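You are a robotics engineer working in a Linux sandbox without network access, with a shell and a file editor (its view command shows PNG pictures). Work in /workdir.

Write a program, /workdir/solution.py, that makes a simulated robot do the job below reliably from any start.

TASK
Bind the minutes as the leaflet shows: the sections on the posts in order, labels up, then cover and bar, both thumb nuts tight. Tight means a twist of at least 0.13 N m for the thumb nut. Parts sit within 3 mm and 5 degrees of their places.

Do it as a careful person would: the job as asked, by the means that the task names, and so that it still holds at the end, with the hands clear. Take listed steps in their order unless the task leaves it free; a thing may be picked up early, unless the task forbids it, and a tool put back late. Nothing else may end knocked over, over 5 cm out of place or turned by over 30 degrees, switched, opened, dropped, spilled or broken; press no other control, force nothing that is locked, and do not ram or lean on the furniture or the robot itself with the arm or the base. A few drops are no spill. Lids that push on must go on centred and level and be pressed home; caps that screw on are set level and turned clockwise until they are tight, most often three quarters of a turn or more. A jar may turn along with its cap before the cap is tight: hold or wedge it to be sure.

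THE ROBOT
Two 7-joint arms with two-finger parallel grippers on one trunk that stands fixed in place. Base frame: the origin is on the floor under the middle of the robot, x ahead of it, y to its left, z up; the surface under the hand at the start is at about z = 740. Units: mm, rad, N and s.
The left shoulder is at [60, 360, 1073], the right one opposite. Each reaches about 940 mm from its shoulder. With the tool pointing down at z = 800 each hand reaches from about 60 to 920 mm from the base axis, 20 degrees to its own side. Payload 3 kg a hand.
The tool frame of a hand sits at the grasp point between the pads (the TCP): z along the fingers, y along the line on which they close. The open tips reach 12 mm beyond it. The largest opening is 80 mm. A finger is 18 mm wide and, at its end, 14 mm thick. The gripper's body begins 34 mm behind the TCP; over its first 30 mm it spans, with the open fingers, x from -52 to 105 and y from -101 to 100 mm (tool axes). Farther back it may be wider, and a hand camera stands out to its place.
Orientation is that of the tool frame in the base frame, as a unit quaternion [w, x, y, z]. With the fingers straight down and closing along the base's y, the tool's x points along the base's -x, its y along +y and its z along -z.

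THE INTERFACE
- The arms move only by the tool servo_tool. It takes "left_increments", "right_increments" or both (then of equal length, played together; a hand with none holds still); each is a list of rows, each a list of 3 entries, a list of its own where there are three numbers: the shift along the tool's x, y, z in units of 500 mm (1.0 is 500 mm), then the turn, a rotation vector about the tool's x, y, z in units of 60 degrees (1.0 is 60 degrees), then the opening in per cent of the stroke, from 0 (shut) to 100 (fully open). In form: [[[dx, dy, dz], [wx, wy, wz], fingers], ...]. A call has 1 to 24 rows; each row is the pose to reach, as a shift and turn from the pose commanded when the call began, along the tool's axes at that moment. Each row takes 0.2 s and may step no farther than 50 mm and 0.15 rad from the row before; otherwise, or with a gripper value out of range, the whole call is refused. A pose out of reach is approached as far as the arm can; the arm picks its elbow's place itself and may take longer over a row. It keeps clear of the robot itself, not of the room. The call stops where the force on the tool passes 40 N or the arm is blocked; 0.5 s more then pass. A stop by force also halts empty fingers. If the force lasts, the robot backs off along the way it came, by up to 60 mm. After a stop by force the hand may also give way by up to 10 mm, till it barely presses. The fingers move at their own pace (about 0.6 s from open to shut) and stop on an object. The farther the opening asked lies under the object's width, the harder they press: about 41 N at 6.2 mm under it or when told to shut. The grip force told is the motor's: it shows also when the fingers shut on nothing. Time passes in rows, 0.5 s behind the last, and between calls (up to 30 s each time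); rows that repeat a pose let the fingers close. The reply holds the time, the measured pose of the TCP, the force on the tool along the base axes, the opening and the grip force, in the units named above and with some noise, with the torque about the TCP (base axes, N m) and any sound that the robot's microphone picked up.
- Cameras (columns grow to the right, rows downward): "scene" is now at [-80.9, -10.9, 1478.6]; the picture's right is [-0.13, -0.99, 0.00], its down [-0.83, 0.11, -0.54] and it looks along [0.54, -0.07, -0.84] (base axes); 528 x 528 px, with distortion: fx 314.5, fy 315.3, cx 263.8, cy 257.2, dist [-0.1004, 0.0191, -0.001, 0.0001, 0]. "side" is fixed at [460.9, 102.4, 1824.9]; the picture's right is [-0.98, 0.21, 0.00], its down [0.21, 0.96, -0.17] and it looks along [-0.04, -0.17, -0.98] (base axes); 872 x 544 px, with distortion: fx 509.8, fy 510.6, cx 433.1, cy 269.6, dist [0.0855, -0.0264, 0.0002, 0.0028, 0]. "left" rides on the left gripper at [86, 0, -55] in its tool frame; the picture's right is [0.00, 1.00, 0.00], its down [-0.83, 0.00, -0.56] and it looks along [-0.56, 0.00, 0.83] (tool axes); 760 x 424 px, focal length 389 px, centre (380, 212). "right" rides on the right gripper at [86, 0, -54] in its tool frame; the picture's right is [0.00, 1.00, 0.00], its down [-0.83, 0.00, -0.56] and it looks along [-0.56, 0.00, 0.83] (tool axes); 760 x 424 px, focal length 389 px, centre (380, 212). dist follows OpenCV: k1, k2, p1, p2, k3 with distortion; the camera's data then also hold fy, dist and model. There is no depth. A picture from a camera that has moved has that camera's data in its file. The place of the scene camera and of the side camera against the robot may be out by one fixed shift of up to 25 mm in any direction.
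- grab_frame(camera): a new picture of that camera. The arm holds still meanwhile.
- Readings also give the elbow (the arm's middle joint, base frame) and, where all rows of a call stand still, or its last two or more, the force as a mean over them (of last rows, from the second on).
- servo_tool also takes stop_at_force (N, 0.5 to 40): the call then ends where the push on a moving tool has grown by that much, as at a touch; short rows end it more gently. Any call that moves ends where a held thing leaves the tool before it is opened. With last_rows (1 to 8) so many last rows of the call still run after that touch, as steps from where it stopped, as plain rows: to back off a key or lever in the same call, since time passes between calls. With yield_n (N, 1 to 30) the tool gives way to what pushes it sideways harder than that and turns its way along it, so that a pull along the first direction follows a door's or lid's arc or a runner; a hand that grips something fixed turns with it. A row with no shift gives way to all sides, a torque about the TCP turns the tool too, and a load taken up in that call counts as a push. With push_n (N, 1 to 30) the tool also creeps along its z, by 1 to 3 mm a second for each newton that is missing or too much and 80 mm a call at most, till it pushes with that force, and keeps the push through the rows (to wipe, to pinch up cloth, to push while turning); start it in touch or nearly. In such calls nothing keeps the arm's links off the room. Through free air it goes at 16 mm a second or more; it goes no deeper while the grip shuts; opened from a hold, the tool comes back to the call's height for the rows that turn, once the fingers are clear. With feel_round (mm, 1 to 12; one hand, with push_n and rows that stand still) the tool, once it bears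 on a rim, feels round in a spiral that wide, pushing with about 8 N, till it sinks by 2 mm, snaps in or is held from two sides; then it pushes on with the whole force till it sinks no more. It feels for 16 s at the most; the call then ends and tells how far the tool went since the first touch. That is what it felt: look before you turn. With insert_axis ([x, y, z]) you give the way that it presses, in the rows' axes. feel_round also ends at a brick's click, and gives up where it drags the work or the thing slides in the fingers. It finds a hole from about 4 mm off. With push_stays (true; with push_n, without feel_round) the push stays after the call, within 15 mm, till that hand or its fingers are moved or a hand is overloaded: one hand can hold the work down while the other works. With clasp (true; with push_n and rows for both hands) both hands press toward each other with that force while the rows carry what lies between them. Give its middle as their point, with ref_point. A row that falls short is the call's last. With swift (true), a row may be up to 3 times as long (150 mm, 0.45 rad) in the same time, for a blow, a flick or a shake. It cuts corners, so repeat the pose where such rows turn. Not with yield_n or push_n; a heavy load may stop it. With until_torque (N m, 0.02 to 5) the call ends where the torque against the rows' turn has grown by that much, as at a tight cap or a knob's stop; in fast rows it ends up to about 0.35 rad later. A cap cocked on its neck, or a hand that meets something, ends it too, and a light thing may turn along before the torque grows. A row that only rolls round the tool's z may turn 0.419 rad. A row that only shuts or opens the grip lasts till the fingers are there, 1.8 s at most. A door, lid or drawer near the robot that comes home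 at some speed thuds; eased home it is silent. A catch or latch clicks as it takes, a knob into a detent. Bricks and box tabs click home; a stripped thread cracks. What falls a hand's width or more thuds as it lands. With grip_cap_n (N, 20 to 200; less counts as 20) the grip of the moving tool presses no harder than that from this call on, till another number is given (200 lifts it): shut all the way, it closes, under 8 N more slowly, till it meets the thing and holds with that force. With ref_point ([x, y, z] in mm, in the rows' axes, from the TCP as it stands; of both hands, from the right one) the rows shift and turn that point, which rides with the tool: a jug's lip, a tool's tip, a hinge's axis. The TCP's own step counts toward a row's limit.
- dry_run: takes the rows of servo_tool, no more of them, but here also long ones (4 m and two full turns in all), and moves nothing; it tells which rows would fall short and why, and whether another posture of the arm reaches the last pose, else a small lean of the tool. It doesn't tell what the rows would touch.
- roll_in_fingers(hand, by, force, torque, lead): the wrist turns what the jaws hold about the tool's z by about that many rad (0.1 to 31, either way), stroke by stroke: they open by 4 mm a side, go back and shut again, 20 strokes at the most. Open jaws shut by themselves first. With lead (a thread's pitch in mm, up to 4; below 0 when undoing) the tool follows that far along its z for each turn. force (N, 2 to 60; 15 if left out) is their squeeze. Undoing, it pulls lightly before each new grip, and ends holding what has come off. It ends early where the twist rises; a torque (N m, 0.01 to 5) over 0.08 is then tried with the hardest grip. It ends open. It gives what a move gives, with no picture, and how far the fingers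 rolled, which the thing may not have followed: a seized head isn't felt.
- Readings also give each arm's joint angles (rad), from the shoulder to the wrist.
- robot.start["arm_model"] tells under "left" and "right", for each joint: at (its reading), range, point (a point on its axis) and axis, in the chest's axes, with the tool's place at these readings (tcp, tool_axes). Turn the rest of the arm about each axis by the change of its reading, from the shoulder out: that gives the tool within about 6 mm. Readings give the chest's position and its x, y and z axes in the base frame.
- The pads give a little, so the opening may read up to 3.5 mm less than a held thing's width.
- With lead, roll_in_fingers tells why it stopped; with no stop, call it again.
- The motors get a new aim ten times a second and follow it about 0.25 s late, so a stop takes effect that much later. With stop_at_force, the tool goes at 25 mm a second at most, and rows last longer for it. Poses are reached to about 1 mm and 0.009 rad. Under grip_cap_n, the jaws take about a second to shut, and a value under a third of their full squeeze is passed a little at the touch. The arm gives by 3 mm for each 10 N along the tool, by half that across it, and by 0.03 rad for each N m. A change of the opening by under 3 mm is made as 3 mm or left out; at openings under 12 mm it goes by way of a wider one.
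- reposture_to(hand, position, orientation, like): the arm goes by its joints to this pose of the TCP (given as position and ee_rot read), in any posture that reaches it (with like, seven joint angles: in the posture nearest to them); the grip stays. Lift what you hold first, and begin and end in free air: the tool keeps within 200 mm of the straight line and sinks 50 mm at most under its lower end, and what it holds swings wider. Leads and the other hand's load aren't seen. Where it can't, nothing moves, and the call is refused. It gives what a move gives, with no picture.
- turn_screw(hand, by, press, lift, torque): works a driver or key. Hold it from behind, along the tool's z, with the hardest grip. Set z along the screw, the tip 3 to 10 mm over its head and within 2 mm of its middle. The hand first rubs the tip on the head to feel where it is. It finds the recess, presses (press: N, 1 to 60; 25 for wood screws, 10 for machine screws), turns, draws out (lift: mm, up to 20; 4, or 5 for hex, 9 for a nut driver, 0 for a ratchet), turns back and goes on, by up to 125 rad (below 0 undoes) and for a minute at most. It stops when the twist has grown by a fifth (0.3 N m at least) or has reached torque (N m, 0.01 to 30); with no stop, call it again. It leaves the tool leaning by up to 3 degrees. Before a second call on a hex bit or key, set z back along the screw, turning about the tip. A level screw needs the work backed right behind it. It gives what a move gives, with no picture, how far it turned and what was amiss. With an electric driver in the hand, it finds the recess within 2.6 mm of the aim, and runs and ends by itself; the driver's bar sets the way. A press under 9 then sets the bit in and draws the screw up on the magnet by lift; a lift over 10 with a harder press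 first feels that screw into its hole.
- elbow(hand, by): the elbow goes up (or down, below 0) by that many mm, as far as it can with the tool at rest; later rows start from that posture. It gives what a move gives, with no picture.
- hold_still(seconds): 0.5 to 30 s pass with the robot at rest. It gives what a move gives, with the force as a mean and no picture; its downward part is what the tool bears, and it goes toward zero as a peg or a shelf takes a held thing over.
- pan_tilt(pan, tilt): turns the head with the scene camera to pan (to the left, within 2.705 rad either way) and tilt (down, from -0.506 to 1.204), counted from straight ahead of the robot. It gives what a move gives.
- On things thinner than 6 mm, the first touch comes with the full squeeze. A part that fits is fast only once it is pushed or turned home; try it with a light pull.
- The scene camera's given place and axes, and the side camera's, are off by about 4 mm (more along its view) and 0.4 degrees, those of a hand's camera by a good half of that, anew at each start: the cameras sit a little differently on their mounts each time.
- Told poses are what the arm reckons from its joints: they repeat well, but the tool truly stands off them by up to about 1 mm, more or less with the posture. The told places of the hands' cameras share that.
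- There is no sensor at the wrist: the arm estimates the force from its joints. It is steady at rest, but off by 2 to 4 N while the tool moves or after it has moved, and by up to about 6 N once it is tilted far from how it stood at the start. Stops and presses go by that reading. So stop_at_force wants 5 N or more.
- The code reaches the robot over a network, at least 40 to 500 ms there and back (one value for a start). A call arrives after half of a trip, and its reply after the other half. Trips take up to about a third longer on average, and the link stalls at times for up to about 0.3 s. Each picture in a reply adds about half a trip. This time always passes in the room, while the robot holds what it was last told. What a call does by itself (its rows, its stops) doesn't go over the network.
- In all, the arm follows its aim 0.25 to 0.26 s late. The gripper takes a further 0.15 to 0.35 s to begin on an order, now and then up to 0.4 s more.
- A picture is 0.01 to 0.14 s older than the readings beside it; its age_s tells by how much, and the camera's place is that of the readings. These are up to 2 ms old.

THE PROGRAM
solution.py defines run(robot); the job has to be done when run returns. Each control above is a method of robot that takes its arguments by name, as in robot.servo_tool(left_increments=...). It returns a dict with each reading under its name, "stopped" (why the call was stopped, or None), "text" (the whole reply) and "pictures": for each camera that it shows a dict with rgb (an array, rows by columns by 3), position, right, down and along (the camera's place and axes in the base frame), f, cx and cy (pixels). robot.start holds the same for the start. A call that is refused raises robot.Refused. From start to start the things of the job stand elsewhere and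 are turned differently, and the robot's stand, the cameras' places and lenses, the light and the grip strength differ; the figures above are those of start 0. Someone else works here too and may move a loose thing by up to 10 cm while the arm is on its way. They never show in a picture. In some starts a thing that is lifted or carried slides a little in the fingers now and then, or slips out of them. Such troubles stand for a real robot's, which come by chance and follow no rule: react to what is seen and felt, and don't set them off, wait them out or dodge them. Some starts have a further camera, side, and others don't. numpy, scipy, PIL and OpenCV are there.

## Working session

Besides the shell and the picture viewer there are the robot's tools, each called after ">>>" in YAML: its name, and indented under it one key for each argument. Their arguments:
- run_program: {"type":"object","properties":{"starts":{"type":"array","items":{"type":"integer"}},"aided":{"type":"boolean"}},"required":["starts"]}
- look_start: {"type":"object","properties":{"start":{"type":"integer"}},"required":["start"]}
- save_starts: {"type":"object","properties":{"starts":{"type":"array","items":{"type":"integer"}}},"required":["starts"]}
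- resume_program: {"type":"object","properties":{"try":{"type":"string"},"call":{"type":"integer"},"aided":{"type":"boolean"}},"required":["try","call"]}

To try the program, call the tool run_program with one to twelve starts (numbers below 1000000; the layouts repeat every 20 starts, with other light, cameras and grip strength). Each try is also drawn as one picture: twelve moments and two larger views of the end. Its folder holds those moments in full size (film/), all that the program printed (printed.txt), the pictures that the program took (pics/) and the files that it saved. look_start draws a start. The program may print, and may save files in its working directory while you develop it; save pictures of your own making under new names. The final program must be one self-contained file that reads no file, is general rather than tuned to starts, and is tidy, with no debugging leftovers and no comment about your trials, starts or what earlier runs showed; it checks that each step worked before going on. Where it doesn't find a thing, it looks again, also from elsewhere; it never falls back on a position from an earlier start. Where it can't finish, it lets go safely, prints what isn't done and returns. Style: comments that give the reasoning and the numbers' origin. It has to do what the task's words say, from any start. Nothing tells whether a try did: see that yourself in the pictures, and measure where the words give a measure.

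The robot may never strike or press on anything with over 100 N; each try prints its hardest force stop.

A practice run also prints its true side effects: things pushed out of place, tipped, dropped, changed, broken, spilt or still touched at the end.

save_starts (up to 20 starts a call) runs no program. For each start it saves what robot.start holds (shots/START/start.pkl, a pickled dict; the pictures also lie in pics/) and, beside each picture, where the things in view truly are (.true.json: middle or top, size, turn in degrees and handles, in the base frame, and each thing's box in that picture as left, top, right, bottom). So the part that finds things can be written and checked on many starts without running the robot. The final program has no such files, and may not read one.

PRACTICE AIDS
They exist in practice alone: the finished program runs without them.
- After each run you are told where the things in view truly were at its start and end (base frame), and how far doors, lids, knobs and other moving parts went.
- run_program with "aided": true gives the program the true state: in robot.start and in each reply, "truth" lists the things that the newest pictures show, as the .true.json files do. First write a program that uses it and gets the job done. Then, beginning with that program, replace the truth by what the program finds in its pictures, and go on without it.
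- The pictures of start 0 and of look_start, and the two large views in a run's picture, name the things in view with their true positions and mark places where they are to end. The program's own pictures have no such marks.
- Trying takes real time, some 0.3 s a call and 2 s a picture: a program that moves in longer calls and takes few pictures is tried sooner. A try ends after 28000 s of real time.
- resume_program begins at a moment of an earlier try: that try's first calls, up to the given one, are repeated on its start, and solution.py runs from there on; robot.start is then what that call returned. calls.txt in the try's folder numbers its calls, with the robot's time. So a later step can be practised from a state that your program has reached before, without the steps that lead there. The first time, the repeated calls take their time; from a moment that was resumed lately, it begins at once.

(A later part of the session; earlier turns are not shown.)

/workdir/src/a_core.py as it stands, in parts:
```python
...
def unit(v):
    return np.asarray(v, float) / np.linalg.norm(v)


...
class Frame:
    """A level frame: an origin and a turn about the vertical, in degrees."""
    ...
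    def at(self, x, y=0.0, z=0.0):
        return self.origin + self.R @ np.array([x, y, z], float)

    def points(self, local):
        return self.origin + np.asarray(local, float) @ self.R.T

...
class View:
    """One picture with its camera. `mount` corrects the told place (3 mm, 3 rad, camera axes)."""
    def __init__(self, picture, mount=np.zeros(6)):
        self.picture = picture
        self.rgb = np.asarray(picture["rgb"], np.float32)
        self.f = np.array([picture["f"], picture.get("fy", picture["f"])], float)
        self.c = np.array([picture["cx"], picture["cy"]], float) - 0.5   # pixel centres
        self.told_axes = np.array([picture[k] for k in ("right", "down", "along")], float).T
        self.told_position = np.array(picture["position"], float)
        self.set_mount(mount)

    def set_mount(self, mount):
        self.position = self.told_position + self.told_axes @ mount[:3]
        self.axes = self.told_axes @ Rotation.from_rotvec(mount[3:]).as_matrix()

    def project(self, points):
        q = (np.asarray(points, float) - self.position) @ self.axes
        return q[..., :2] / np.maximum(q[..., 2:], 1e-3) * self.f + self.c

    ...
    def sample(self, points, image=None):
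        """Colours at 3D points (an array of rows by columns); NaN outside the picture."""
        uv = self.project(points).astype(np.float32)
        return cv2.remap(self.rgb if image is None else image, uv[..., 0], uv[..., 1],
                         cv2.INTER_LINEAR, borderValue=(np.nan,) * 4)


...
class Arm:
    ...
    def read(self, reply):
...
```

```bash
cd /workdir; ls runs/013_start0 runs/013_start0/pics; cat tools/mont.py; python -c "
import pickle
d=pickle.load(open('runs/013_start0/survey.pkl','rb'))
print(d.keys())
for t in d['truth']: print(t)
"
```

```text
runs/013_start0:
bar.pkl
cal0.pkl
cal1.pkl
cal2.pkl
cal3.pkl
calls.txt
film
film.png
leaflet.pkl
nut0.pkl
nut1.pkl
pics
printed.txt
rack.pkl
slot0.pkl
slot3.pkl
slot6.pkl
solution.py
survey.pkl

runs/013_start0/pics:
000_left.json
000_left.png
000_right.json
000_right.png
000_scene.json
000_scene.png
000_side.json
000_side.png
003_left.json
003_left.png
005_left.json
005_left.png
008_left.json
008_left.png
010_left.json
010_left.png
013_left.json
013_left.png
015_left.json
015_left.png
018_left.json
018_left.png
022_left.json
022_left.png
027_left.json
027_left.png
031_right.json
031_right.png
034_right.json
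034_right.png
036_right.json
036_right.png
038_right.json
038_right.png
import sys
from PIL import Image
import numpy as np
# usage: mont.py out cols gain files...
out,cols,gain=sys.argv[1],int(sys.argv[2]),float(sys.argv[3]); fs=sys.argv[4:]
ims=[Image.open(f).convert('RGB') for f in fs]
w=max(i.width for i in ims);h=max(i.height for i in ims)
W=Image.new('RGB',(w*cols,h*((len(ims)+cols-1)//cols)))
for k,i in enumerate(ims):
    a=np.array(i)
    a=(255*(a/255.)**(1/gain)).astype(np.uint8)
    W.paste(Image.fromarray(a),((k%cols)*w,(k//cols)*h))
W.save(out)
dict_keys(['position', 'right', 'down', 'along', 'f', 'cx', 'cy', 'age_s', 'rgb', 'truth', 'p', 'R'])
{'name': 'orange section', 'centre': [408.0, -268.0, 829.0], 'size': [161.0, 210.0, 5.0], 'yaw': 41.0, 'tilt': 90, 'foot_top_z': [749.0, 910.0]}
{'name': 'purple section', 'centre': [408.0, -385.0, 829.0], 'size': [161.0, 210.0, 5.0], 'yaw': 40.0, 'tilt': 90, 'foot_top_z': [749.0, 910.0]}
{'name': 'blue section', 'centre': [408.0, -190.0, 829.0], 'size': [161.0, 210.0, 5.0], 'yaw': 40.0, 'tilt': 90, 'foot_top_z': [749.0, 910.0]}
{'name': 'green section', 'centre': [408.0, -307.0, 829.0], 'size': [161.0, 210.0, 5.0], 'yaw': 39.0, 'tilt': 90, 'foot_top_z': [749.0, 910.0]}
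{'name': 'yellow section', 'centre': [408.0, -229.0, 829.0], 'size': [161.0, 210.0, 5.0], 'yaw': 38.0, 'tilt': 90, 'foot_top_z': [749.0, 910.0]}
{'name': 'red section', 'centre': [408.0, -346.0, 829.0], 'size': [161.0, 210.0, 5.0], 'yaw': 38.0, 'tilt': 90, 'foot_top_z': [749.0, 910.0]}
{'name': 'binder cover', 'centre': [408.0, -424.0, 825.0], 'size': [152.0, 216.0, 3.0], 'yaw': -52.0, 'tilt': 90, 'foot_top_z': [749.0, 901.0]}
{'name': 'clamp bar', 'centre': [418.0, 160.0, 763.0], 'size': [20.0, 180.0, 4.0], 'yaw': -90.0, 'tilt': 0, 'foot_top_z': [761.0, 765.0]}
{'name': 'thumb nut', 'centre': [484.0, 328.0, 756.0], 'size': [24.0, 24.0, 14.0], 'yaw': 1.0, 'tilt': 0, 'foot_top_z': [749.0, 763.0]}
{'name': 'thumb nut', 'centre': [319.0, 235.0, 756.0], 'size': [24.0, 24.0, 14.0], 'yaw': 61.0, 'tilt': 0, 'foot_top_z': [749.0, 763.0]}
{'name': 'binder back', 'centre': [423.0, -30.0, 774.0], 'size': [152.0, 216.0, 50.0], 'yaw': -90.0, 'tilt': 0, 'foot_top_z': [749.0, 799.0]}
{'name': 'binder leaflet', 'centre': [715.0, -41.0, 873.0], 'size': [420.0, 193.0, 265.0], 'yaw': -79.0, 'tilt': 0, 'foot_top_z': [740.0, 1005.0]}
{'name': 'binding board', 'centre': [388.0, -50.0, 764.0], 'size': [820.0, 320.0, 49.0], 'yaw': -90.0, 'tilt': 0, 'foot_top_z': [740.0, 789.0]}
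{'name': 'white lead', 'centre': [494.0, -640.0, 743.0], 'corners': [[467.0, -698.0, 742.0], [553.0, -676.0, 747.0], [553.0, -604.0, 747.0], [471.0, -578.0, 742.0]], 'top_z': 747.0}
{'name': 'white plug', 'centre': [585.0, -604.0, 747.0], 'size': [15.0, 15.0, 69.0], 'yaw': -90.0, 'tilt': 90, 'foot_top_z': [740.0, 755.0]}
{'name': 'white plug', 'centre': [585.0, -676.0, 747.0], 'size': [15.0, 15.0, 69.0], 'yaw': -90.0, 'tilt': 90, 'foot_top_z': [740.0, 755.0]}
{'name': 'orange section', 'centre': [408.0, -268.0, 829.0], 'size': [161.0, 210.0, 5.0], 'yaw': 41.0, 'tilt': 90, 'foot_top_z': [749.0, 910.0]}
{'name': 'purple section', 'centre': [408.0, -385.0, 829.0], 'size': [161.0, 210.0, 5.0], 'yaw': 40.0, 'tilt': 90, 'foot_top_z': [749.0, 910.0]}
{'name': 'blue section', 'centre': [408.0, -190.0, 829.0], 'size': [161.0, 210.0, 5.0], 'yaw': 40.0, 'tilt': 90, 'foot_top_z': [749.0, 910.0]}
{'name': 'green section', 'centre': [408.0, -307.0, 829.0], 'size': [161.0, 210.0, 5.0], 'yaw': 39.0, 'tilt': 90, 'foot_top_z': [749.0, 910.0]}
{'name': 'yellow section', 'centre': [408.0, -229.0, 829.0], 'size': [161.0, 210.0, 5.0], 'yaw': 38.0, 'tilt': 90, 'foot_top_z': [749.0, 910.0]}
{'name': 'red section', 'centre': [408.0, -346.0, 829.0], 'size': [161.0, 210.0, 5.0], 'yaw': 38.0, 'tilt': 90, 'foot_top_z': [749.0, 910.0]}
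{'name': 'binder cover', 'centre': [408.0, -424.0, 825.0], 'size': [152.0, 216.0, 3.0], 'yaw': -52.0, 'tilt': 90, 'foot_top_z': [749.0, 901.0]}
{'name': 'clamp bar', 'centre': [418.0, 160.0, 763.0], 'size': [20.0, 180.0, 4.0], 'yaw': -90.0, 'tilt': 0, 'foot_top_z': [761.0, 765.0]}
{'name': 'thumb nut', 'centre': [484.0, 328.0, 756.0], 'size': [24.0, 24.0, 14.0], 'yaw': 1.0, 'tilt': 0, 'foot_top_z': [749.0, 763.0]}
{'name': 'thumb nut', 'centre': [319.0, 235.0, 756.0], 'size': [24.0, 24.0, 14.0], 'yaw': 61.0, 'tilt': 0, 'foot_top_z': [749.0, 763.0]}
{'name': 'binder back', 'centre': [423.0, -30.0, 774.0], 'size': [152.0, 216.0, 50.0], 'yaw': -90.0, 'tilt': 0, 'foot_top_z': [749.0, 799.0]}
{'name': 'binding board', 'centre': [388.0, -50.0, 764.0], 'size': [820.0, 320.0, 49.0], 'yaw': -90.0, 'tilt': 0, 'foot_top_z': [740.0, 789.0]}
{'name': 'binder leaflet', 'centre': [715.0, -41.0, 873.0], 'size': [420.0, 193.0, 265.0], 'yaw': -79.0, 'tilt': 0, 'foot_top_z': [740.0, 1005.0]}
{'name': 'white lead', 'centre': [494.0, -640.0, 743.0], 'corners': [[467.0, -698.0, 742.0], [553.0, -676.0, 747.0], [553.0, -604.0, 747.0], [471.0, -578.0, 742.0]], 'top_z': 747.0}
{'name': 'white plug', 'centre': [585.0, -604.0, 747.0], 'size': [15.0, 15.0, 69.0], 'yaw': -90.0, 'tilt': 90, 'foot_top_z': [740.0, 755.0]}
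```

```bash
cd /workdir; python tools/mont.py tmp/m.png 3 1.3 runs/013_start0/pics/0{03,05,08,10,13,15,18,22,27}_left.png runs/013_start0/pics/0{31,34,38}_right.png
```

```text
(no output)
```

View /workdir/tmp/m.png

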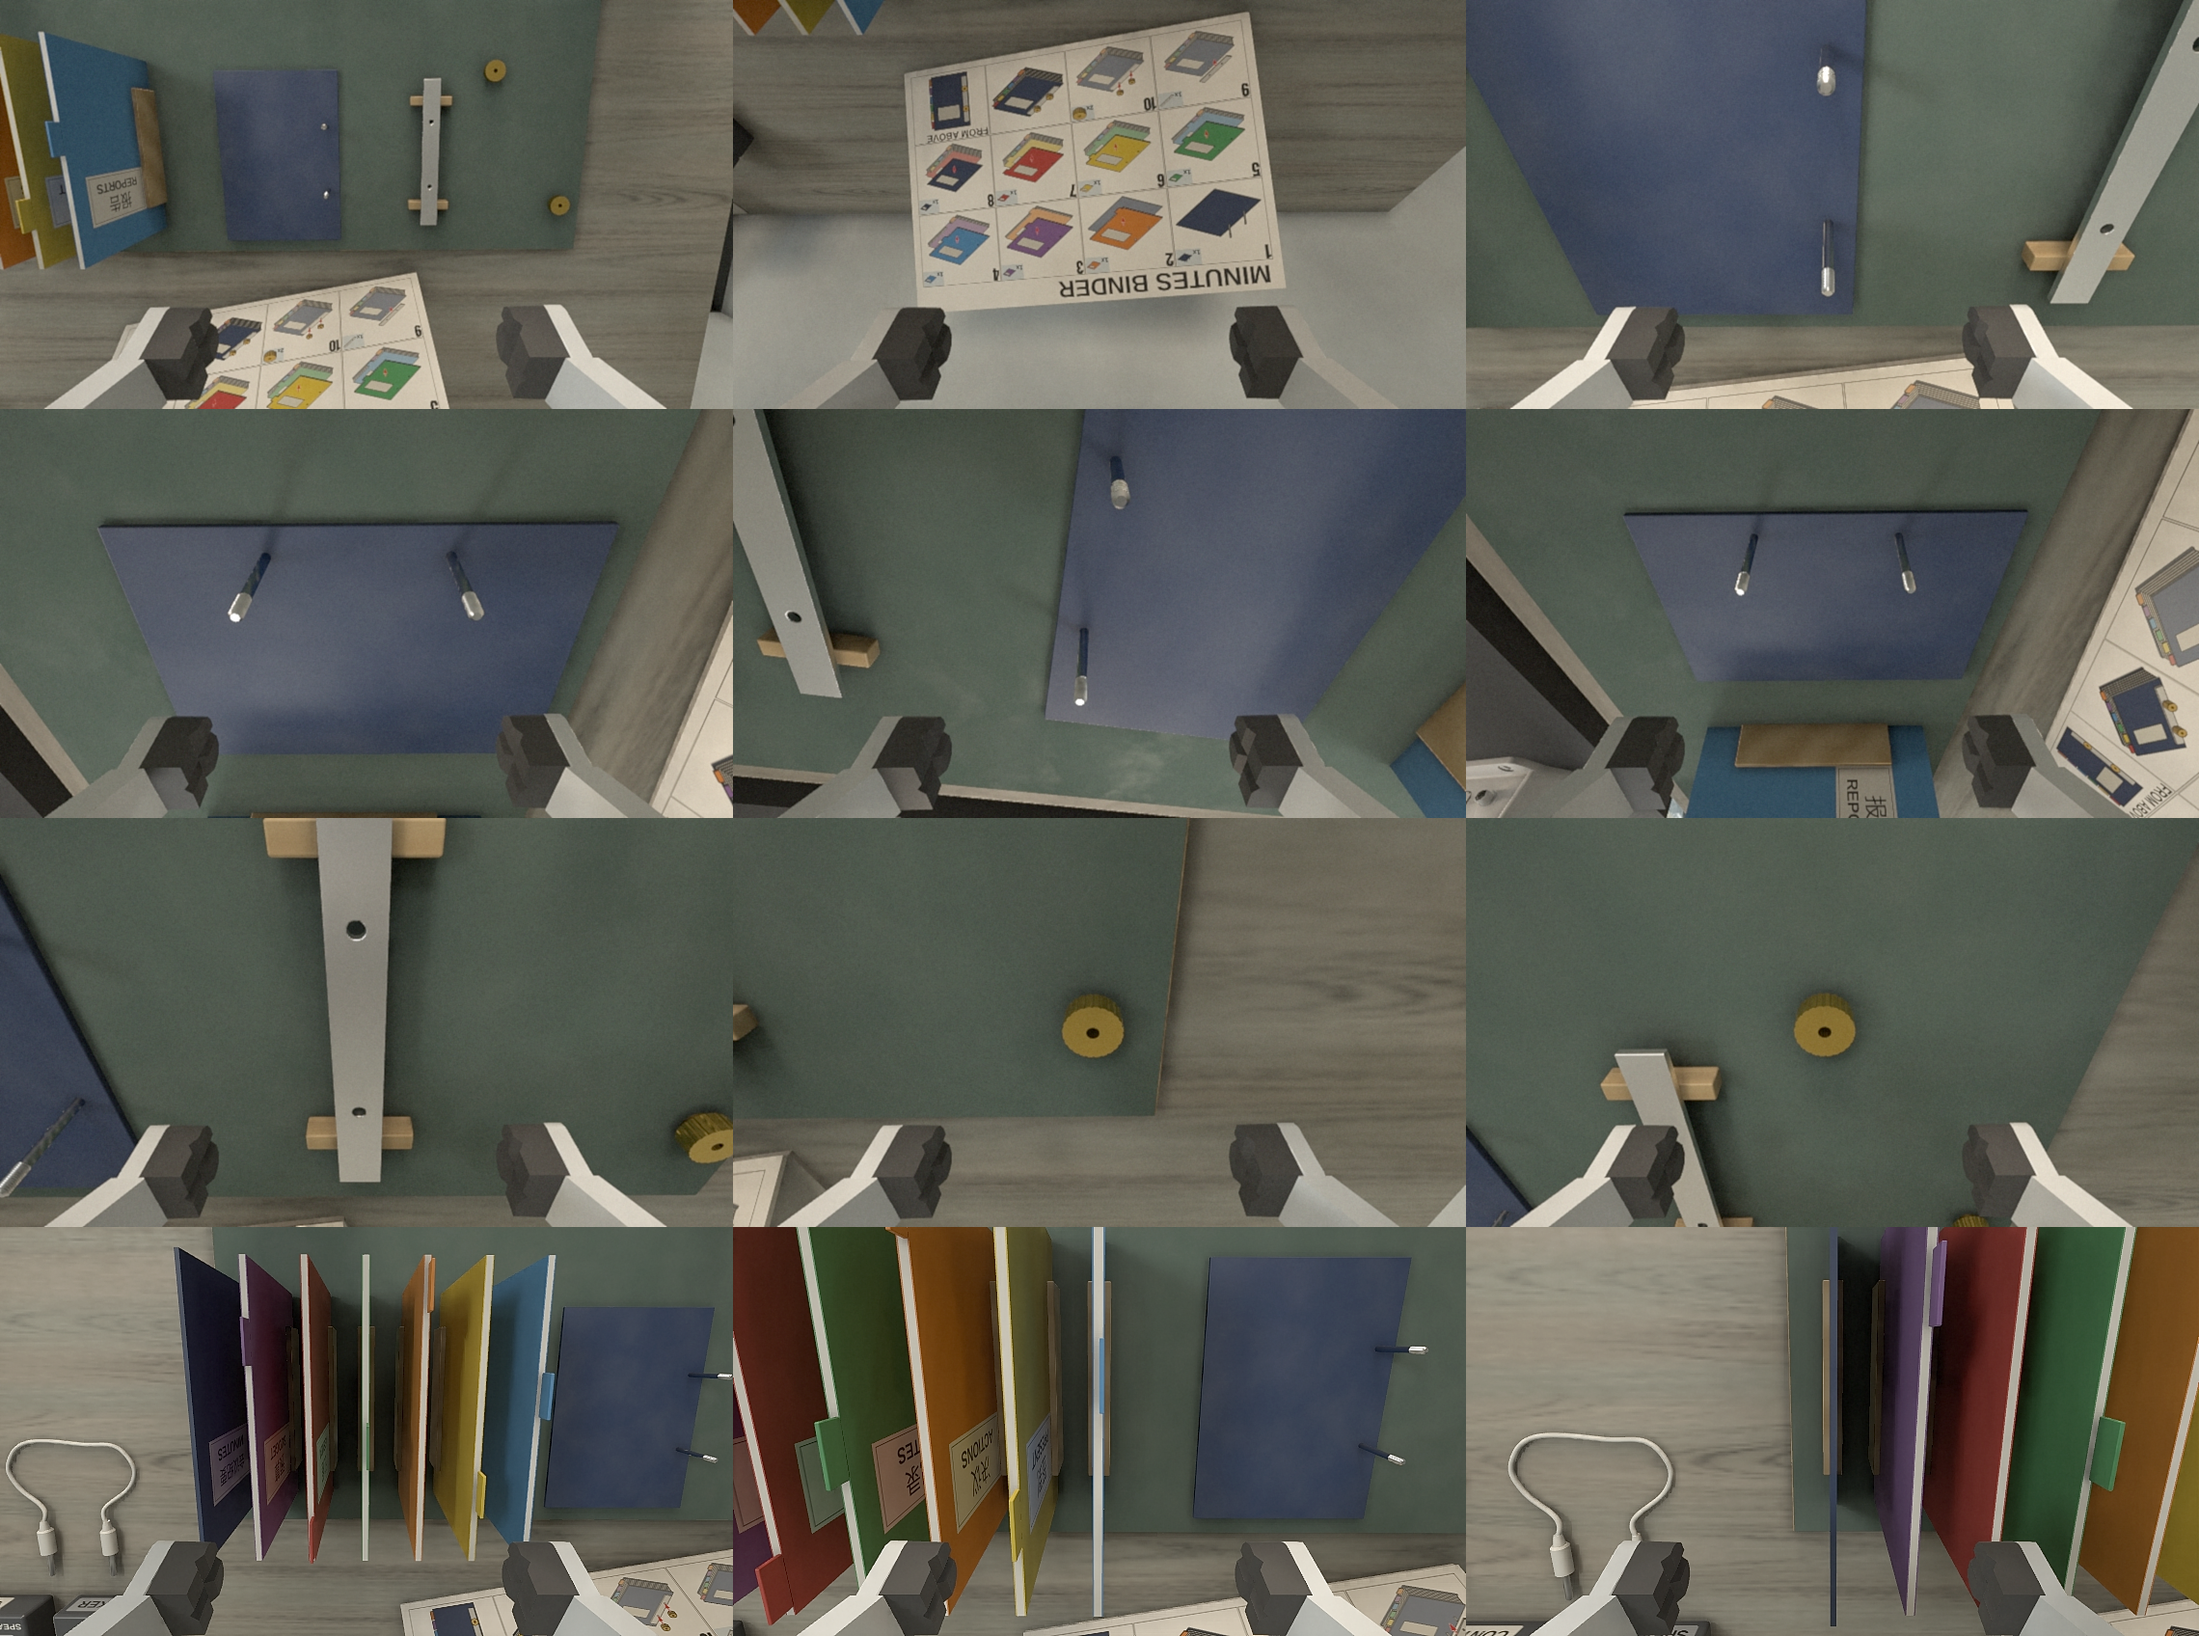

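```bash
cd /workdir; cat > tools/pk.py <<'E'
import sys,pickle,glob,re
import numpy as np
from PIL import Image
def dirs():
    return sorted(glob.glob('/workdir/runs/01[34]_start*'),key=lambda s:int(re.findall(r'start(\d+)',s)[0]))
def load(d,tag): return pickle.load(open(d+'/'+tag+'.pkl','rb'))
def mont(ims,cols,out,scale=1):
    ims=[np.clip(np.nan_to_num(i),0,255).astype(np.uint8) for i in ims]
    ims=[np.dstack([i]*3) if i.ndim==2 else i for i in ims]
    h=max(i.shape[0] for i in ims);w=max(i.shape[1] for i in ims)
    W=np.zeros((h*((len(ims)+cols-1)//cols),w*cols,3),np.uint8)
    for k,i in enumerate(ims): W[(k//cols)*h:(k//cols)*h+i.shape[0],(k%cols)*w:(k%cols)*w+i.shape[1]]=i
    im=Image.fromarray(W)
    if scale!=1: im=im.resize((int(im.width*scale),int(im.height*scale)),Image.LANCZOS if scale<1 else Image.NEAREST)
    im.save(out)
if __name__=='__main__':
    mont([load(d,t)['rgb'] for t in sys.argv[1:] for d in dirs()],3,'/workdir/tmp/m.png',0.8)
E
python tools/pk.py survey leaflet
```

```text
(no output)
```

View /workdir/tmp/m.png

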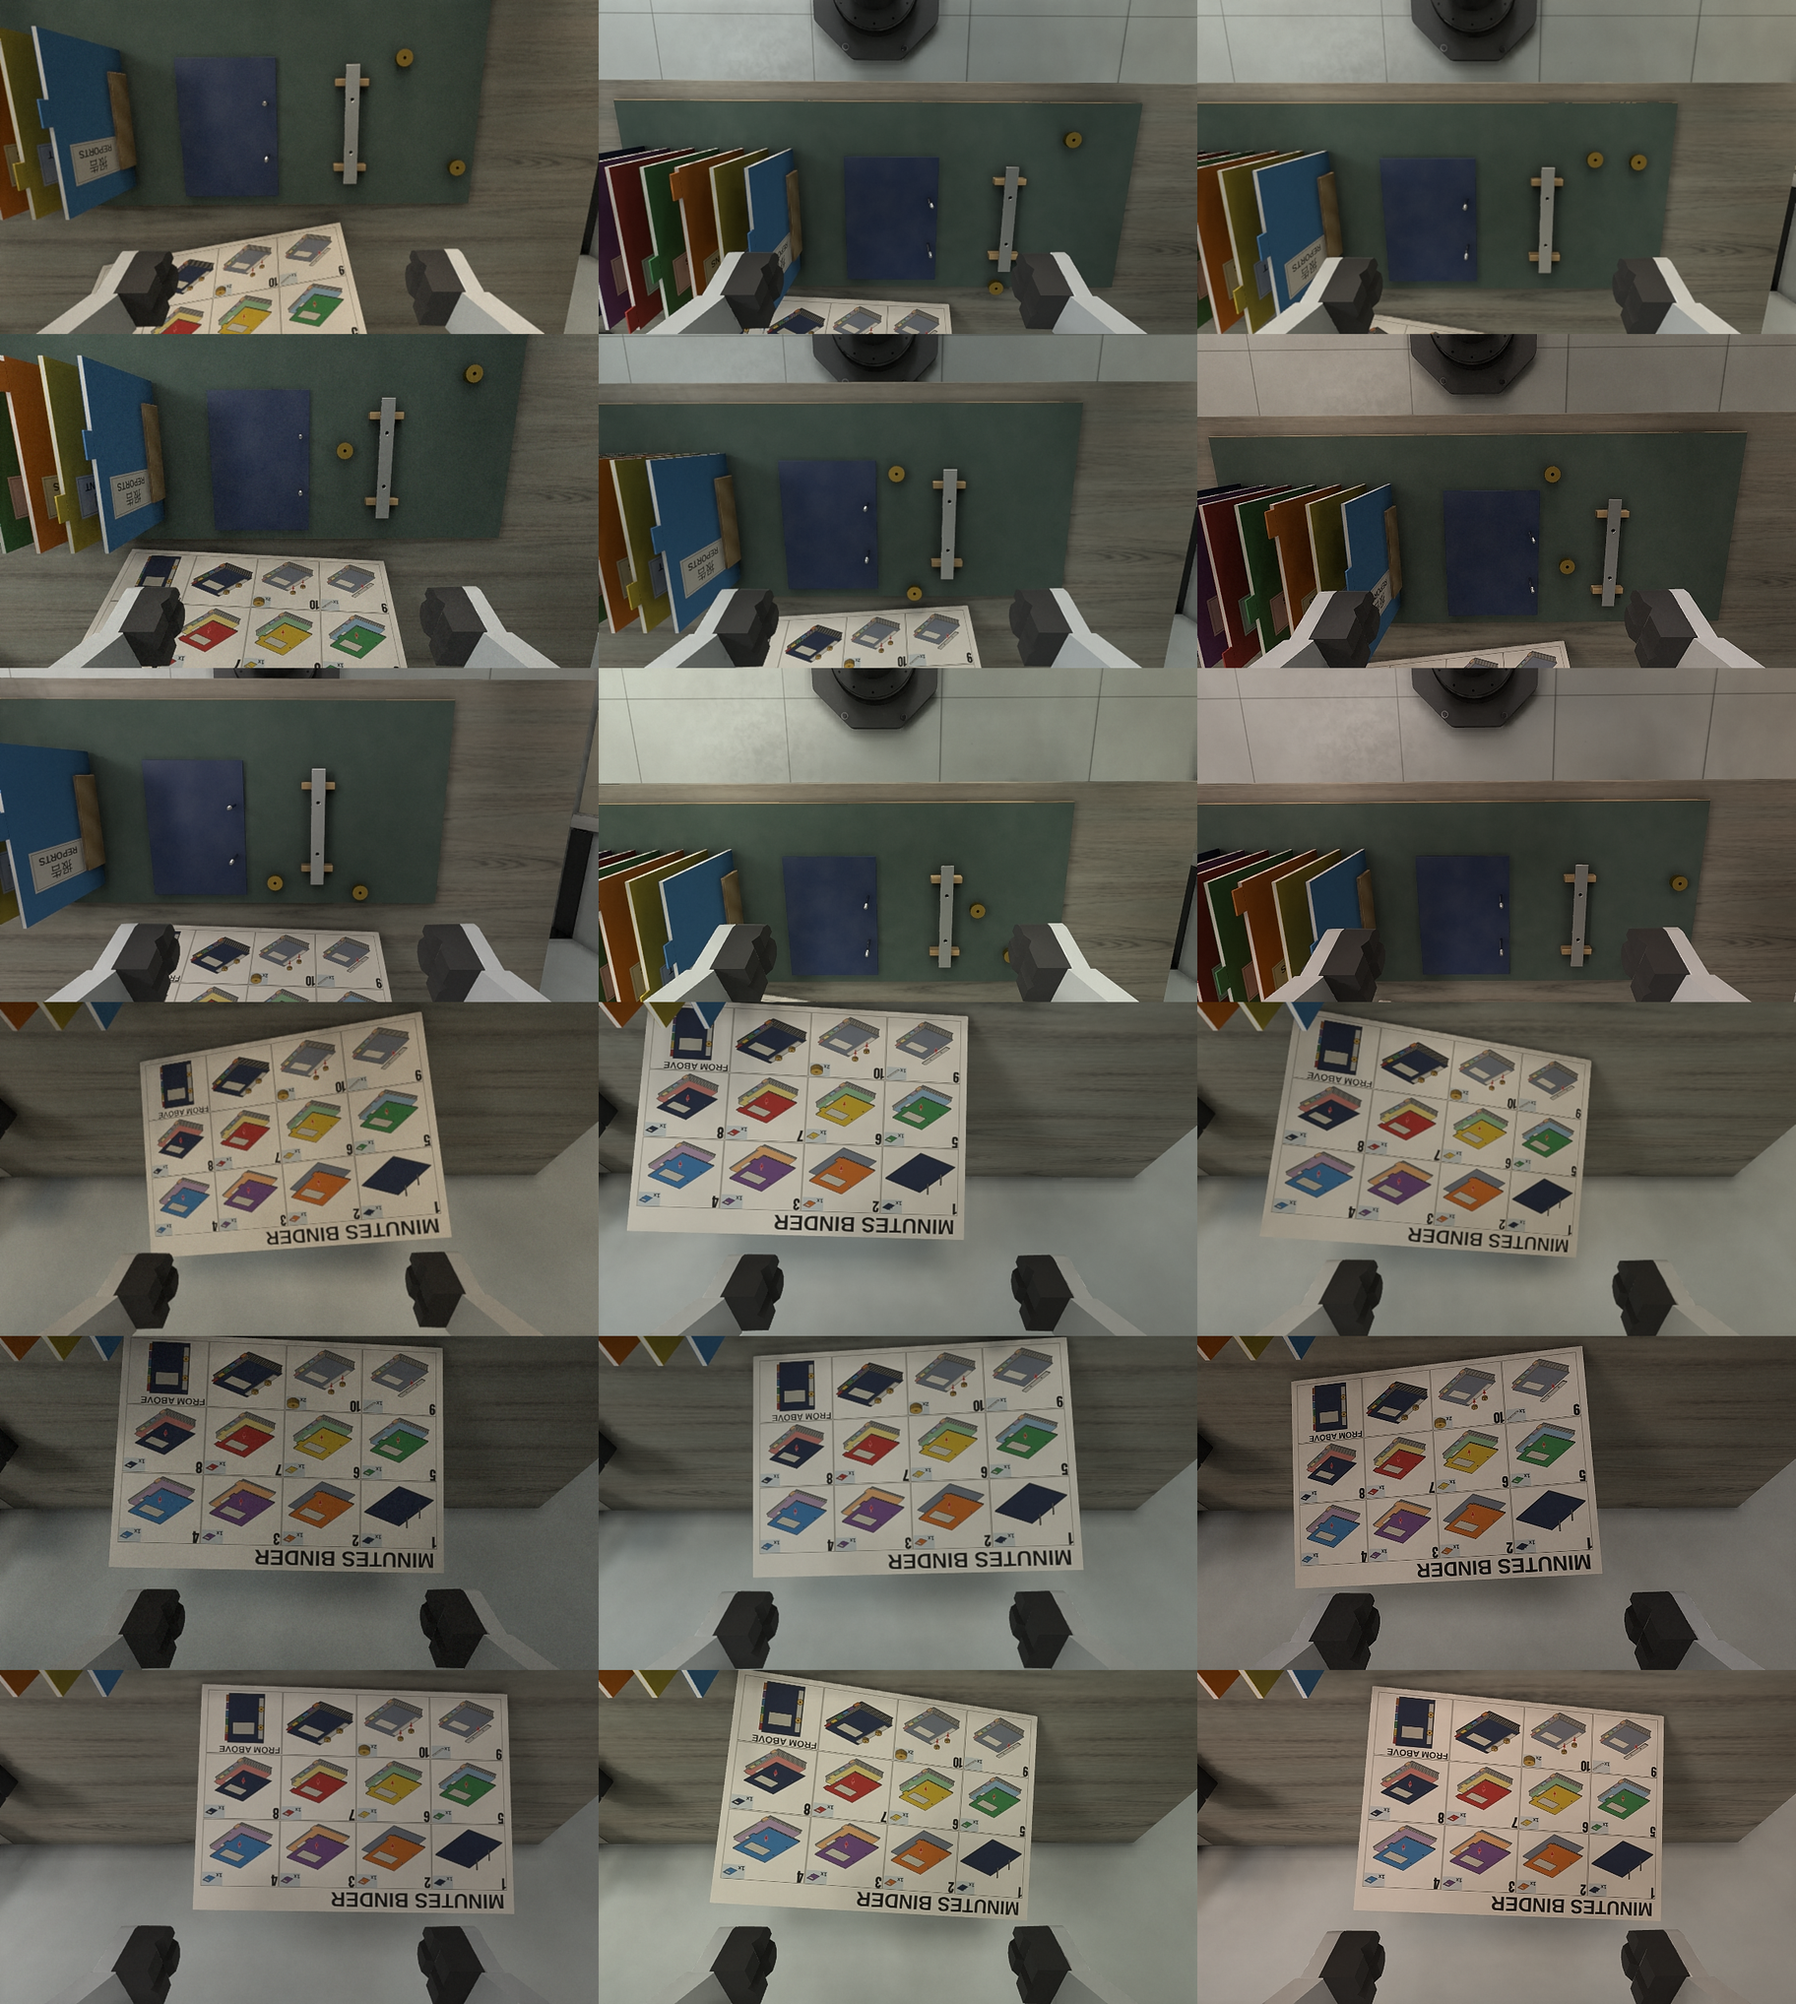

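```bash
cd /workdir; cat > tools/t1.py <<'E'
import sys; sys.path.insert(0,'tools'); sys.path.insert(0,'src')
from pk import *; from a_core import *
np.set_printoptions(precision=2,suppress=True,linewidth=200)
def lc(c): c=np.asarray(c)+1; return np.array([np.log(c[0]/c[1]),np.log(c[2]/c[1]),c.mean()/100])
for d in dirs():
    s=load(d,'survey'); v=View(s); th={t['name']:t for t in s['truth']}
    B=Frame([*th['binding board']['centre'][:2],749])
    def col(p,r=3):
        g=np.mgrid[-r:r+1,-r:r+1].transpose(1,2,0); return np.nanmedian(v.sample(np.dstack([g,0*g[...,0]])+p).reshape(-1,3),0)
    nut=[t for t in s['truth'] if t['name']=='thumb nut'][1]['centre']
    pad=np.median(np.r_[v.rgb[335:375,165:200].reshape(-1,3),v.rgb[335:375,545:580].reshape(-1,3)],0)
    w=lc(pad)*[1,1,0]
    print(d[-2:],'pad',lc(pad),'board',lc(col(B.at(-110,20,0)))-w,'back',lc(col(B.at(35,20,3)))-w,'bar',lc(col(B.at(30,210,16)))-w,'nut',lc(col(np.array(nut)+[7,0,7],1))-w,'rest',lc(col(B.at(-32,232,12),1))-w,'table',lc(col(B.at(0,440,-9)))-w)
E
python tools/t1.py
```

```text
t0 pad [ 0.06 -0.12  0.62] board [-0.22 -0.03  0.63] back [-0.19  0.36  0.53] bar [-0.04  0.02  1.08] nut [ 0.18 -0.92  0.71] rest [-0.02 -0.14  0.44] table [-0.01 -0.07  0.7 ]
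t1 pad [ 0.02 -0.07  0.6 ] board [-0.22 -0.06  0.57] back [-0.22  0.39  0.41] bar [-0.05  0.01  0.93] nut [ 0.17 -0.86  0.63] rest [ 0.14 -0.27  1.02] table [-0.   -0.07  0.76]
t2 pad [ 0.05 -0.1   0.61] board [-0.22 -0.05  0.63] back [-0.21  0.39  0.45] bar [-0.04  0.    1.1 ] nut [ 0.18 -0.9   0.7 ] rest [ 0.16 -0.32  0.89] table [-0.   -0.06  0.89]
t3 pad [ 0.03 -0.05  0.6 ] board [-0.21 -0.06  0.68] back [-0.2   0.34  0.56] bar [-0.04 -0.    0.99] nut [ 0.18 -0.89  0.7 ] rest [ 0.12 -0.3   0.7 ] table [-0.02 -0.08  0.72]
t4 pad [ 0.   -0.05  0.59] board [-0.2  -0.06  0.62] back [-0.2   0.36  0.45] bar [-0.03 -0.02  1.05] nut [ 0.2  -0.87  0.77] rest [ 0.13 -0.27  0.87] table [ 0.   -0.09  0.79]
t5 pad [ 0.08 -0.04  0.52] board [-0.2  -0.13  0.48] back [-0.18  0.35  0.37] bar [-0.04 -0.03  0.89] nut [ 0.2  -0.97  0.61] rest [ 0.15 -0.33  0.84] table [ 0.02 -0.14  0.68]
t6 pad [ 0.04 -0.02  0.52] board [-0.19 -0.09  0.72] back [-0.16  0.31  0.56] bar [-0.03 -0.03  1.09] nut [ 0.19 -0.9   0.73] rest [ 0.17 -0.35  0.96] table [ 0.   -0.11  0.8 ]
t7 pad [ 0.01 -0.08  0.66] board [-0.2  -0.09  0.63] back [-0.2   0.36  0.54] bar [-0.04 -0.03  1.1 ] nut [ 0.18 -0.95  0.72] rest [ 0.08 -0.29  0.64] table [ 0.01 -0.09  0.95]
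t8 pad [ 0.12 -0.07  0.48] board [-0.22 -0.09  0.49] back [-0.23  0.38  0.41] bar [-0.07 -0.02  0.89] nut [-0.05  0.    0.47] rest [ 0.14 -0.37  0.86] table [-0.02 -0.09  0.78]
```

```bash
cd /workdir; cat > tools/t2.py <<'E'
import sys; sys.path.insert(0,'tools'); sys.path.insert(0,'src')
from pk import *; from a_core import *
ims=[]
for d in dirs()[:7]:
  for tag in ['cal0','cal1','cal2','cal3']:
    s=load(d,tag); v=View(s); th={t['name']:t for t in s['truth']}
    B=Frame([*th['binding board']['centre'][:2],749])
    for x in(-40,40):
        u,w=np.round(v.project(B.at(35+x,81,46))).astype(int)
        ims.append(cv2.resize(np.pad(v.rgb,((40,40),(40,40),(0,0)))[w+10:w+70,u+16:u+64],None,fx=4,fy=4,interpolation=cv2.INTER_NEAREST))
mont(ims,8,'tmp/m.png')
E
python tools/t2.py
```

```text
(no output)
```

View /workdir/tmp/m.png

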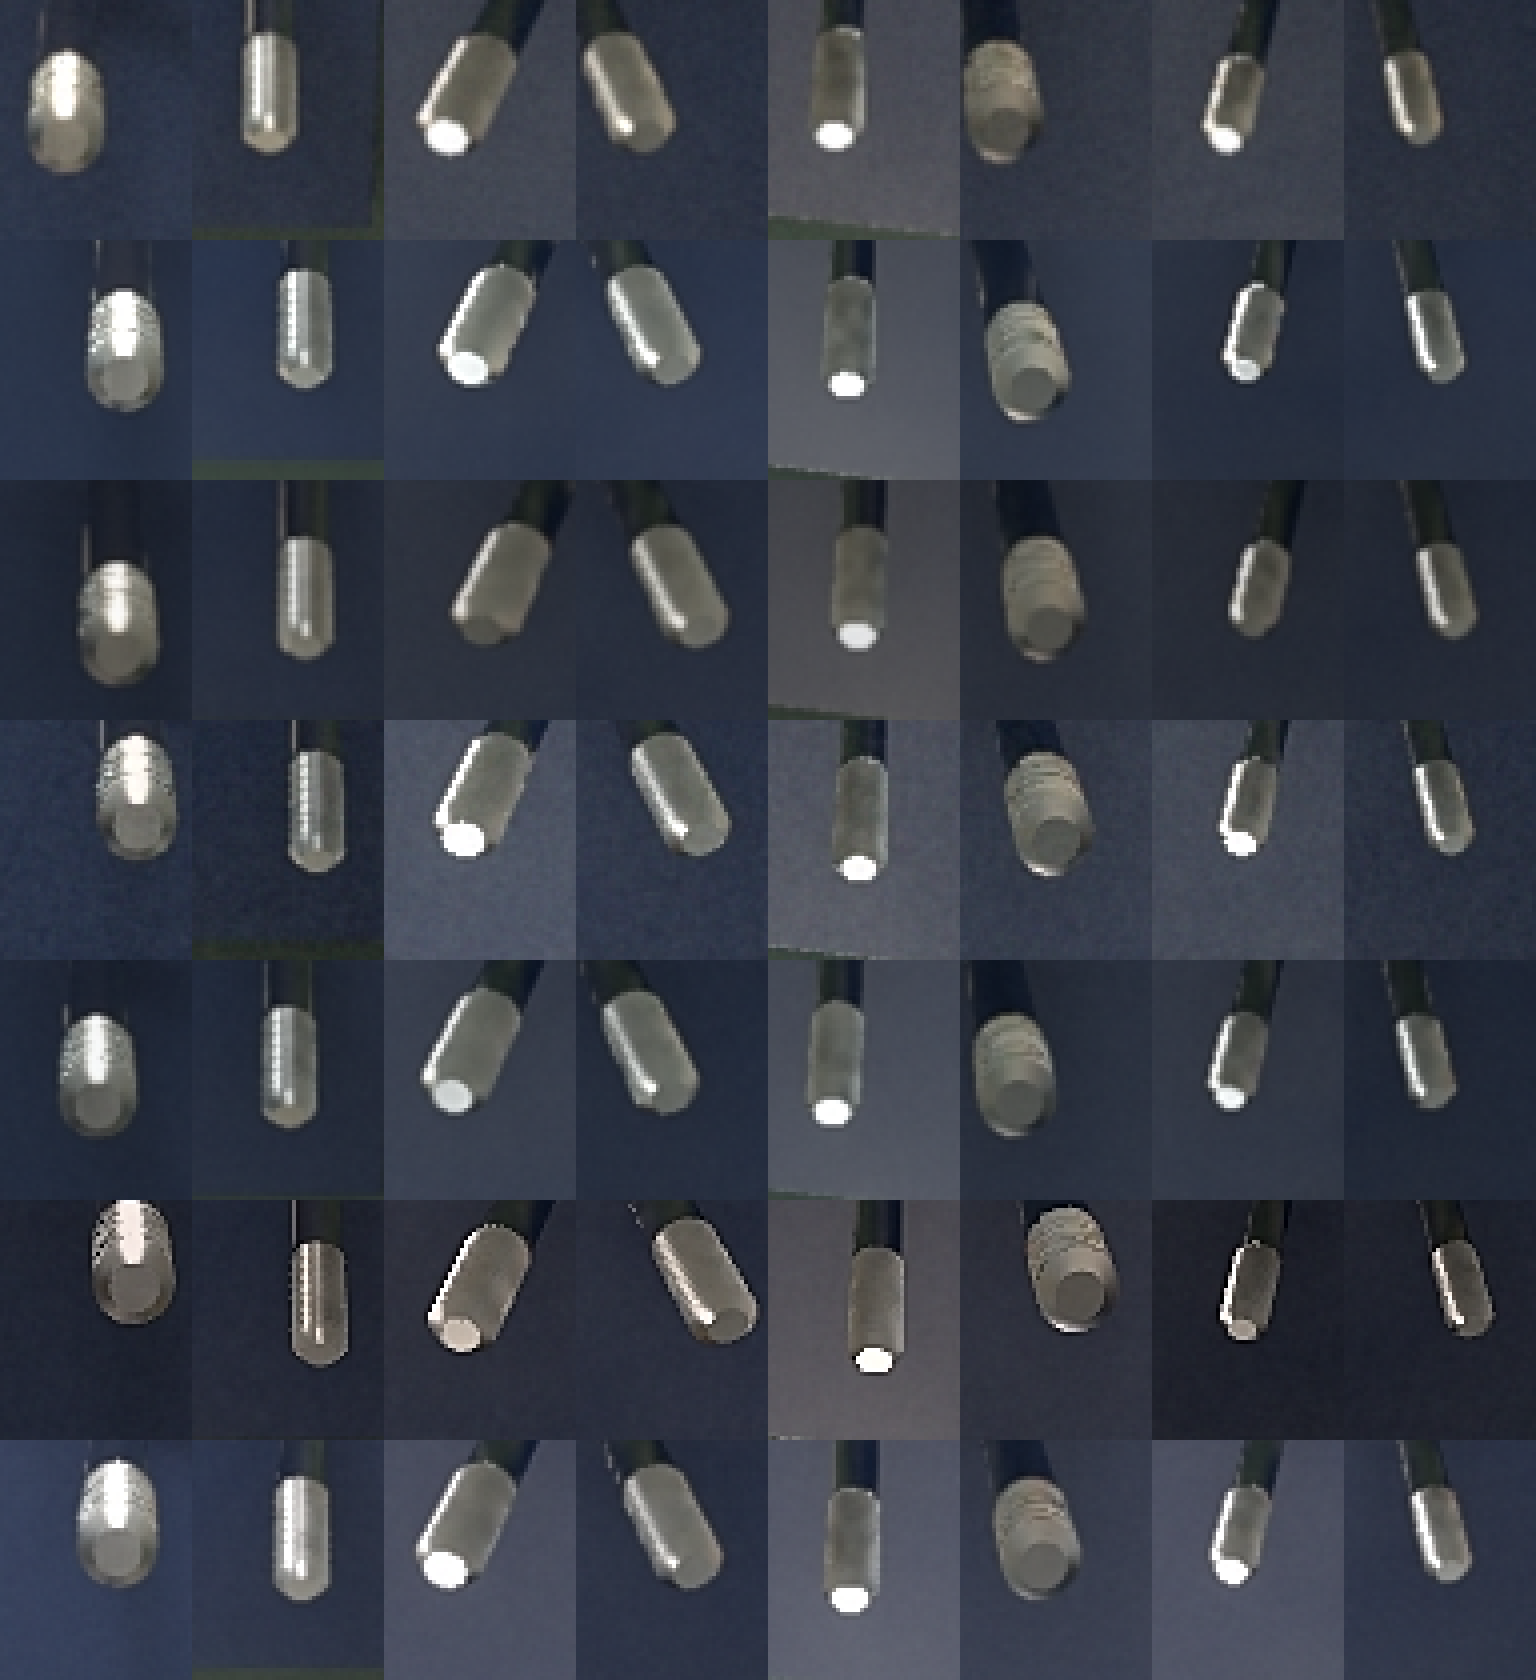

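```bash
cd /workdir; cat > src/b_see.py <<'E'


# ---------------------------------------------------------------- outlines

def circle(centre, radius, axes=np.eye(3), count=48):
    a = np.linspace(0, 2 * np.pi, count, endpoint=False)
    return centre + radius * (np.outer(np.cos(a), axes[:, 0]) + np.outer(np.sin(a), axes[:, 1]))


def outline(view, points, count=72):
    """Evenly spaced pixels round the silhouette of a convex body, and their outward normals."""
    hull = cv2.convexHull(view.project(points).astype(np.float32))[:, 0].astype(float)
    hull = np.vstack([hull, hull[:1]])
    run = np.r_[0, np.cumsum(np.linalg.norm(np.diff(hull, axis=0), axis=1))]
    s = np.linspace(0, run[-1], count, endpoint=False)
    pixels = np.column_stack([np.interp(s, run, hull[:, k]) for k in (0, 1)])
    along = np.roll(pixels, -1, 0) - np.roll(pixels, 1, 0)
    normals = along[:, ::-1] * [1, -1] / np.linalg.norm(along, axis=1)[:, None]
    return pixels, normals * np.sign(np.sum(normals * (pixels - pixels.mean(0))))


def colours_at(image, pixels):
    flat = np.asarray(pixels, float).reshape(-1, 2)[:, ::-1].T
    found = [ndimage.map_coordinates(image[..., k], flat, order=1, mode="nearest") for k in range(3)]
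    return np.stack(found, -1).reshape(np.shape(pixels)[:-1] + (3,))


def outline_score(view, pixels, normals, shifts):
    """How well an outline fits at each shift, from 0 to 1: a step across it, calm just outside."""
    at = pixels + np.asarray(shifts, float)[..., None, :]
    inner, outer, beyond = (colours_at(view.smooth, at + t * normals) for t in (-1.0, 1.0, 3.0))
    step, unrest = (np.linalg.norm(a - b, axis=-1) for a, b in ((inner, outer), (outer, beyond)))
    return np.mean(step / (step + 1.5 * unrest + 8.0), -1)


def fit_outline(view, pixels, normals, reach):
    """The shift in pixels, at most `reach`, that lays an outline on the picture's edges, and its score."""
    grid = np.stack(np.mgrid[-reach:reach + 1, -reach:reach + 1], -1).reshape(-1, 2).astype(float)
    scores = outline_score(view, pixels, normals, grid)
    shift, score = grid[np.argmax(scores)], float(scores.max())
    t = np.arange(-2.0, 2.01, 0.25)
    for _ in range(2):
        across = pixels[:, None] + shift + t[:, None] * normals[:, None]
        slope = np.linalg.norm(colours_at(view.smooth, across + 0.5 * normals[:, None])
                               - colours_at(view.smooth, across - 0.5 * normals[:, None]), axis=-1)
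        weight = np.maximum(slope - 0.6 * slope.max(1, keepdims=True), 0) + 1e-9
        edge = weight @ t / weight.sum(1)
        trust = slope.max(1) / (slope.max(1) + 6.0)
        shift = shift + least_squares(lambda s: trust * (normals @ s - edge), np.zeros(2),
                                      loss="cauchy", f_scale=0.3).x
    return shift, score


POST_R, POST_TOP_R, POST_CHAMFER = 2.5, 1.6, 1.4


def find_tip(view, top, reach_mm, shown=8.0):
    """The pixel of a post's top, sought round the guess `top`, and the fit's score."""
    body = np.vstack([circle(top, POST_TOP_R), circle(top - POST_CHAMFER * Z, POST_R),
                      circle(top - shown * Z, POST_R)])
    pixels, normals = outline(view, body)
    aim = view.project(top)
    keep = normals @ unit(view.project(top - Z) - aim) < 0.35
    reach = int(np.ceil(reach_mm * view.f[0] / np.linalg.norm(top - view.position)))
    shift, score = fit_outline(view, pixels[keep], normals[keep], reach)
    return aim + shift, score
E
python - <<'E'
import re
s=open('/workdir/src/a_core.py').read()
s=s.replace('''        self.f = np.array([picture["f"]''','''        self.smooth = cv2.GaussianBlur(self.rgb, (0, 0), 0.6)
        self.f = np.array([picture["f"]''')
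open('/workdir/src/a_core.py','w').write(s)
E
cat > tools/al.py <<'E'
import sys,glob; sys.path.insert(0,'/workdir/tools')
from pk import *
for _f in sorted(glob.glob('/workdir/src/[a-y]_*.py')): exec(compile(open(_f).read(),_f,'exec'))
np.set_printoptions(precision=2,suppress=True,linewidth=200)
E
cat > tools/t3.py <<'E'
from al import *
import al,time
if len(sys.argv)>1: al.POST_R,al.POST_TOP_R,al.POST_CHAMFER=map(float,sys.argv[1:4])
ims=[];rms=[]
for d in dirs():
  V=[];U=[];S=[]
  for tag in ['cal0','cal1','cal2','cal3']:
    s=load(d,tag); v=View(s); th={t['name']:t for t in s['truth']}
    B=Frame([*th['binding board']['centre'][:2],749]); V.append(v)
    for x in(-40,40):
        top=B.at(35+x,81,50)
        uv,sc=find_tip(v,top,6); U.append(uv);S.append(sc)
        u,w=np.round(uv).astype(int)
        im=cv2.resize(np.pad(v.rgb,((40,40),(40,40),(0,0)))[w+5:w+55,u+20:u+60],None,fx=5,fy=5,interpolation=cv2.INTER_NEAREST)
        body=np.vstack([circle(top,al.POST_TOP_R),circle(top-al.POST_CHAMFER*Z,al.POST_R),circle(top-8*Z,al.POST_R)])
        for q in outline(v,body,40)[0]+uv-v.project(top):
            cv2.circle(im,tuple(np.round((q-[u-20,w-35]+.5)*5).astype(int)),1,(255,0,0),-1)
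        ims.append(im)
  U=np.array(U).reshape(4,2,2)
  def res(p):
    F=Frame(p[6:9],p[9]); T=F.points([[-40,0,0],[40,0,0]]); r=[]
    for v,u in zip(V,U):
        v.set_mount(p[:6]); r.append((v.project(T)-u).ravel()/0.7)
    return np.r_[np.concatenate(r),p[:3]/2.5,p[3:6]/0.004]
  o=least_squares(res,np.r_[np.zeros(6),B.at(35,81,50),0],x_scale=[1,1,1,.01,.01,.01,1,1,1,1])
  rms.append(np.sqrt(np.mean((o.fun[:16]*.7)**2)))
  print(d[-2:],'mount',o.x[:3],np.degrees(o.x[3:6]),'tip err',o.x[6:9]-B.at(35,81,50),'yaw %.2f'%o.x[9],'rms %.2f'%rms[-1],'score',np.min(S).round(2),np.max(S).round(2))
print(np.mean(rms))
mont(ims[:48],8,'tmp/m.png')
E
python tools/t3.py
```

```text
t0 mount [ 2.26  1.16 -2.6 ] [0.06 0.15 0.07] tip err [0.2  0.52 0.29] yaw 0.32 rms 0.31 score 0.64 0.78
t1 mount [ 0.22 -0.37 -1.33] [ 0.02 -0.1  -0.  ] tip err [-0.48  1.64 -1.52] yaw -0.14 rms 0.21 score 0.67 0.83
t2 mount [-0.16 -1.78 -0.21] [-0.06 -0.03 -0.03] tip err [ 0.73  1.33 -1.04] yaw -0.01 rms 0.29 score 0.6 0.75
t3 mount [-1.17  0.46  1.73] [-0.12  0.07  0.03] tip err [-0.64  1.43 -0.76] yaw 0.04 rms 0.29 score 0.65 0.82
t4 mount [ 1.18 -0.54  0.37] [ 0.07  0.06 -0.01] tip err [-0.17  1.43 -1.07] yaw -0.06 rms 0.29 score 0.63 0.8
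t5 mount [-1.31  1.06  4.63] [-0.19 -0.1  -0.  ] tip err [-0.4   0.88  0.95] yaw 0.41 rms 0.24 score 0.63 0.82
t6 mount [0.23 0.82 1.5 ] [-0.11 -0.08 -0.01] tip err [-0.59  1.26  1.06] yaw 0.05 rms 0.29 score 0.63 0.81
t7 mount [ 1.86 -0.49  0.01] [0.   0.06 0.01] tip err [-0.11  1.6  -0.22] yaw 0.08 rms 0.29 score 0.7 0.82
t8 mount [-2.11 -0.75  1.29] [-0.07 -0.01  0.04] tip err [-1.08  1.03  0.17] yaw 0.17 rms 0.39 score 0.71 0.82
0.288719429524584
```

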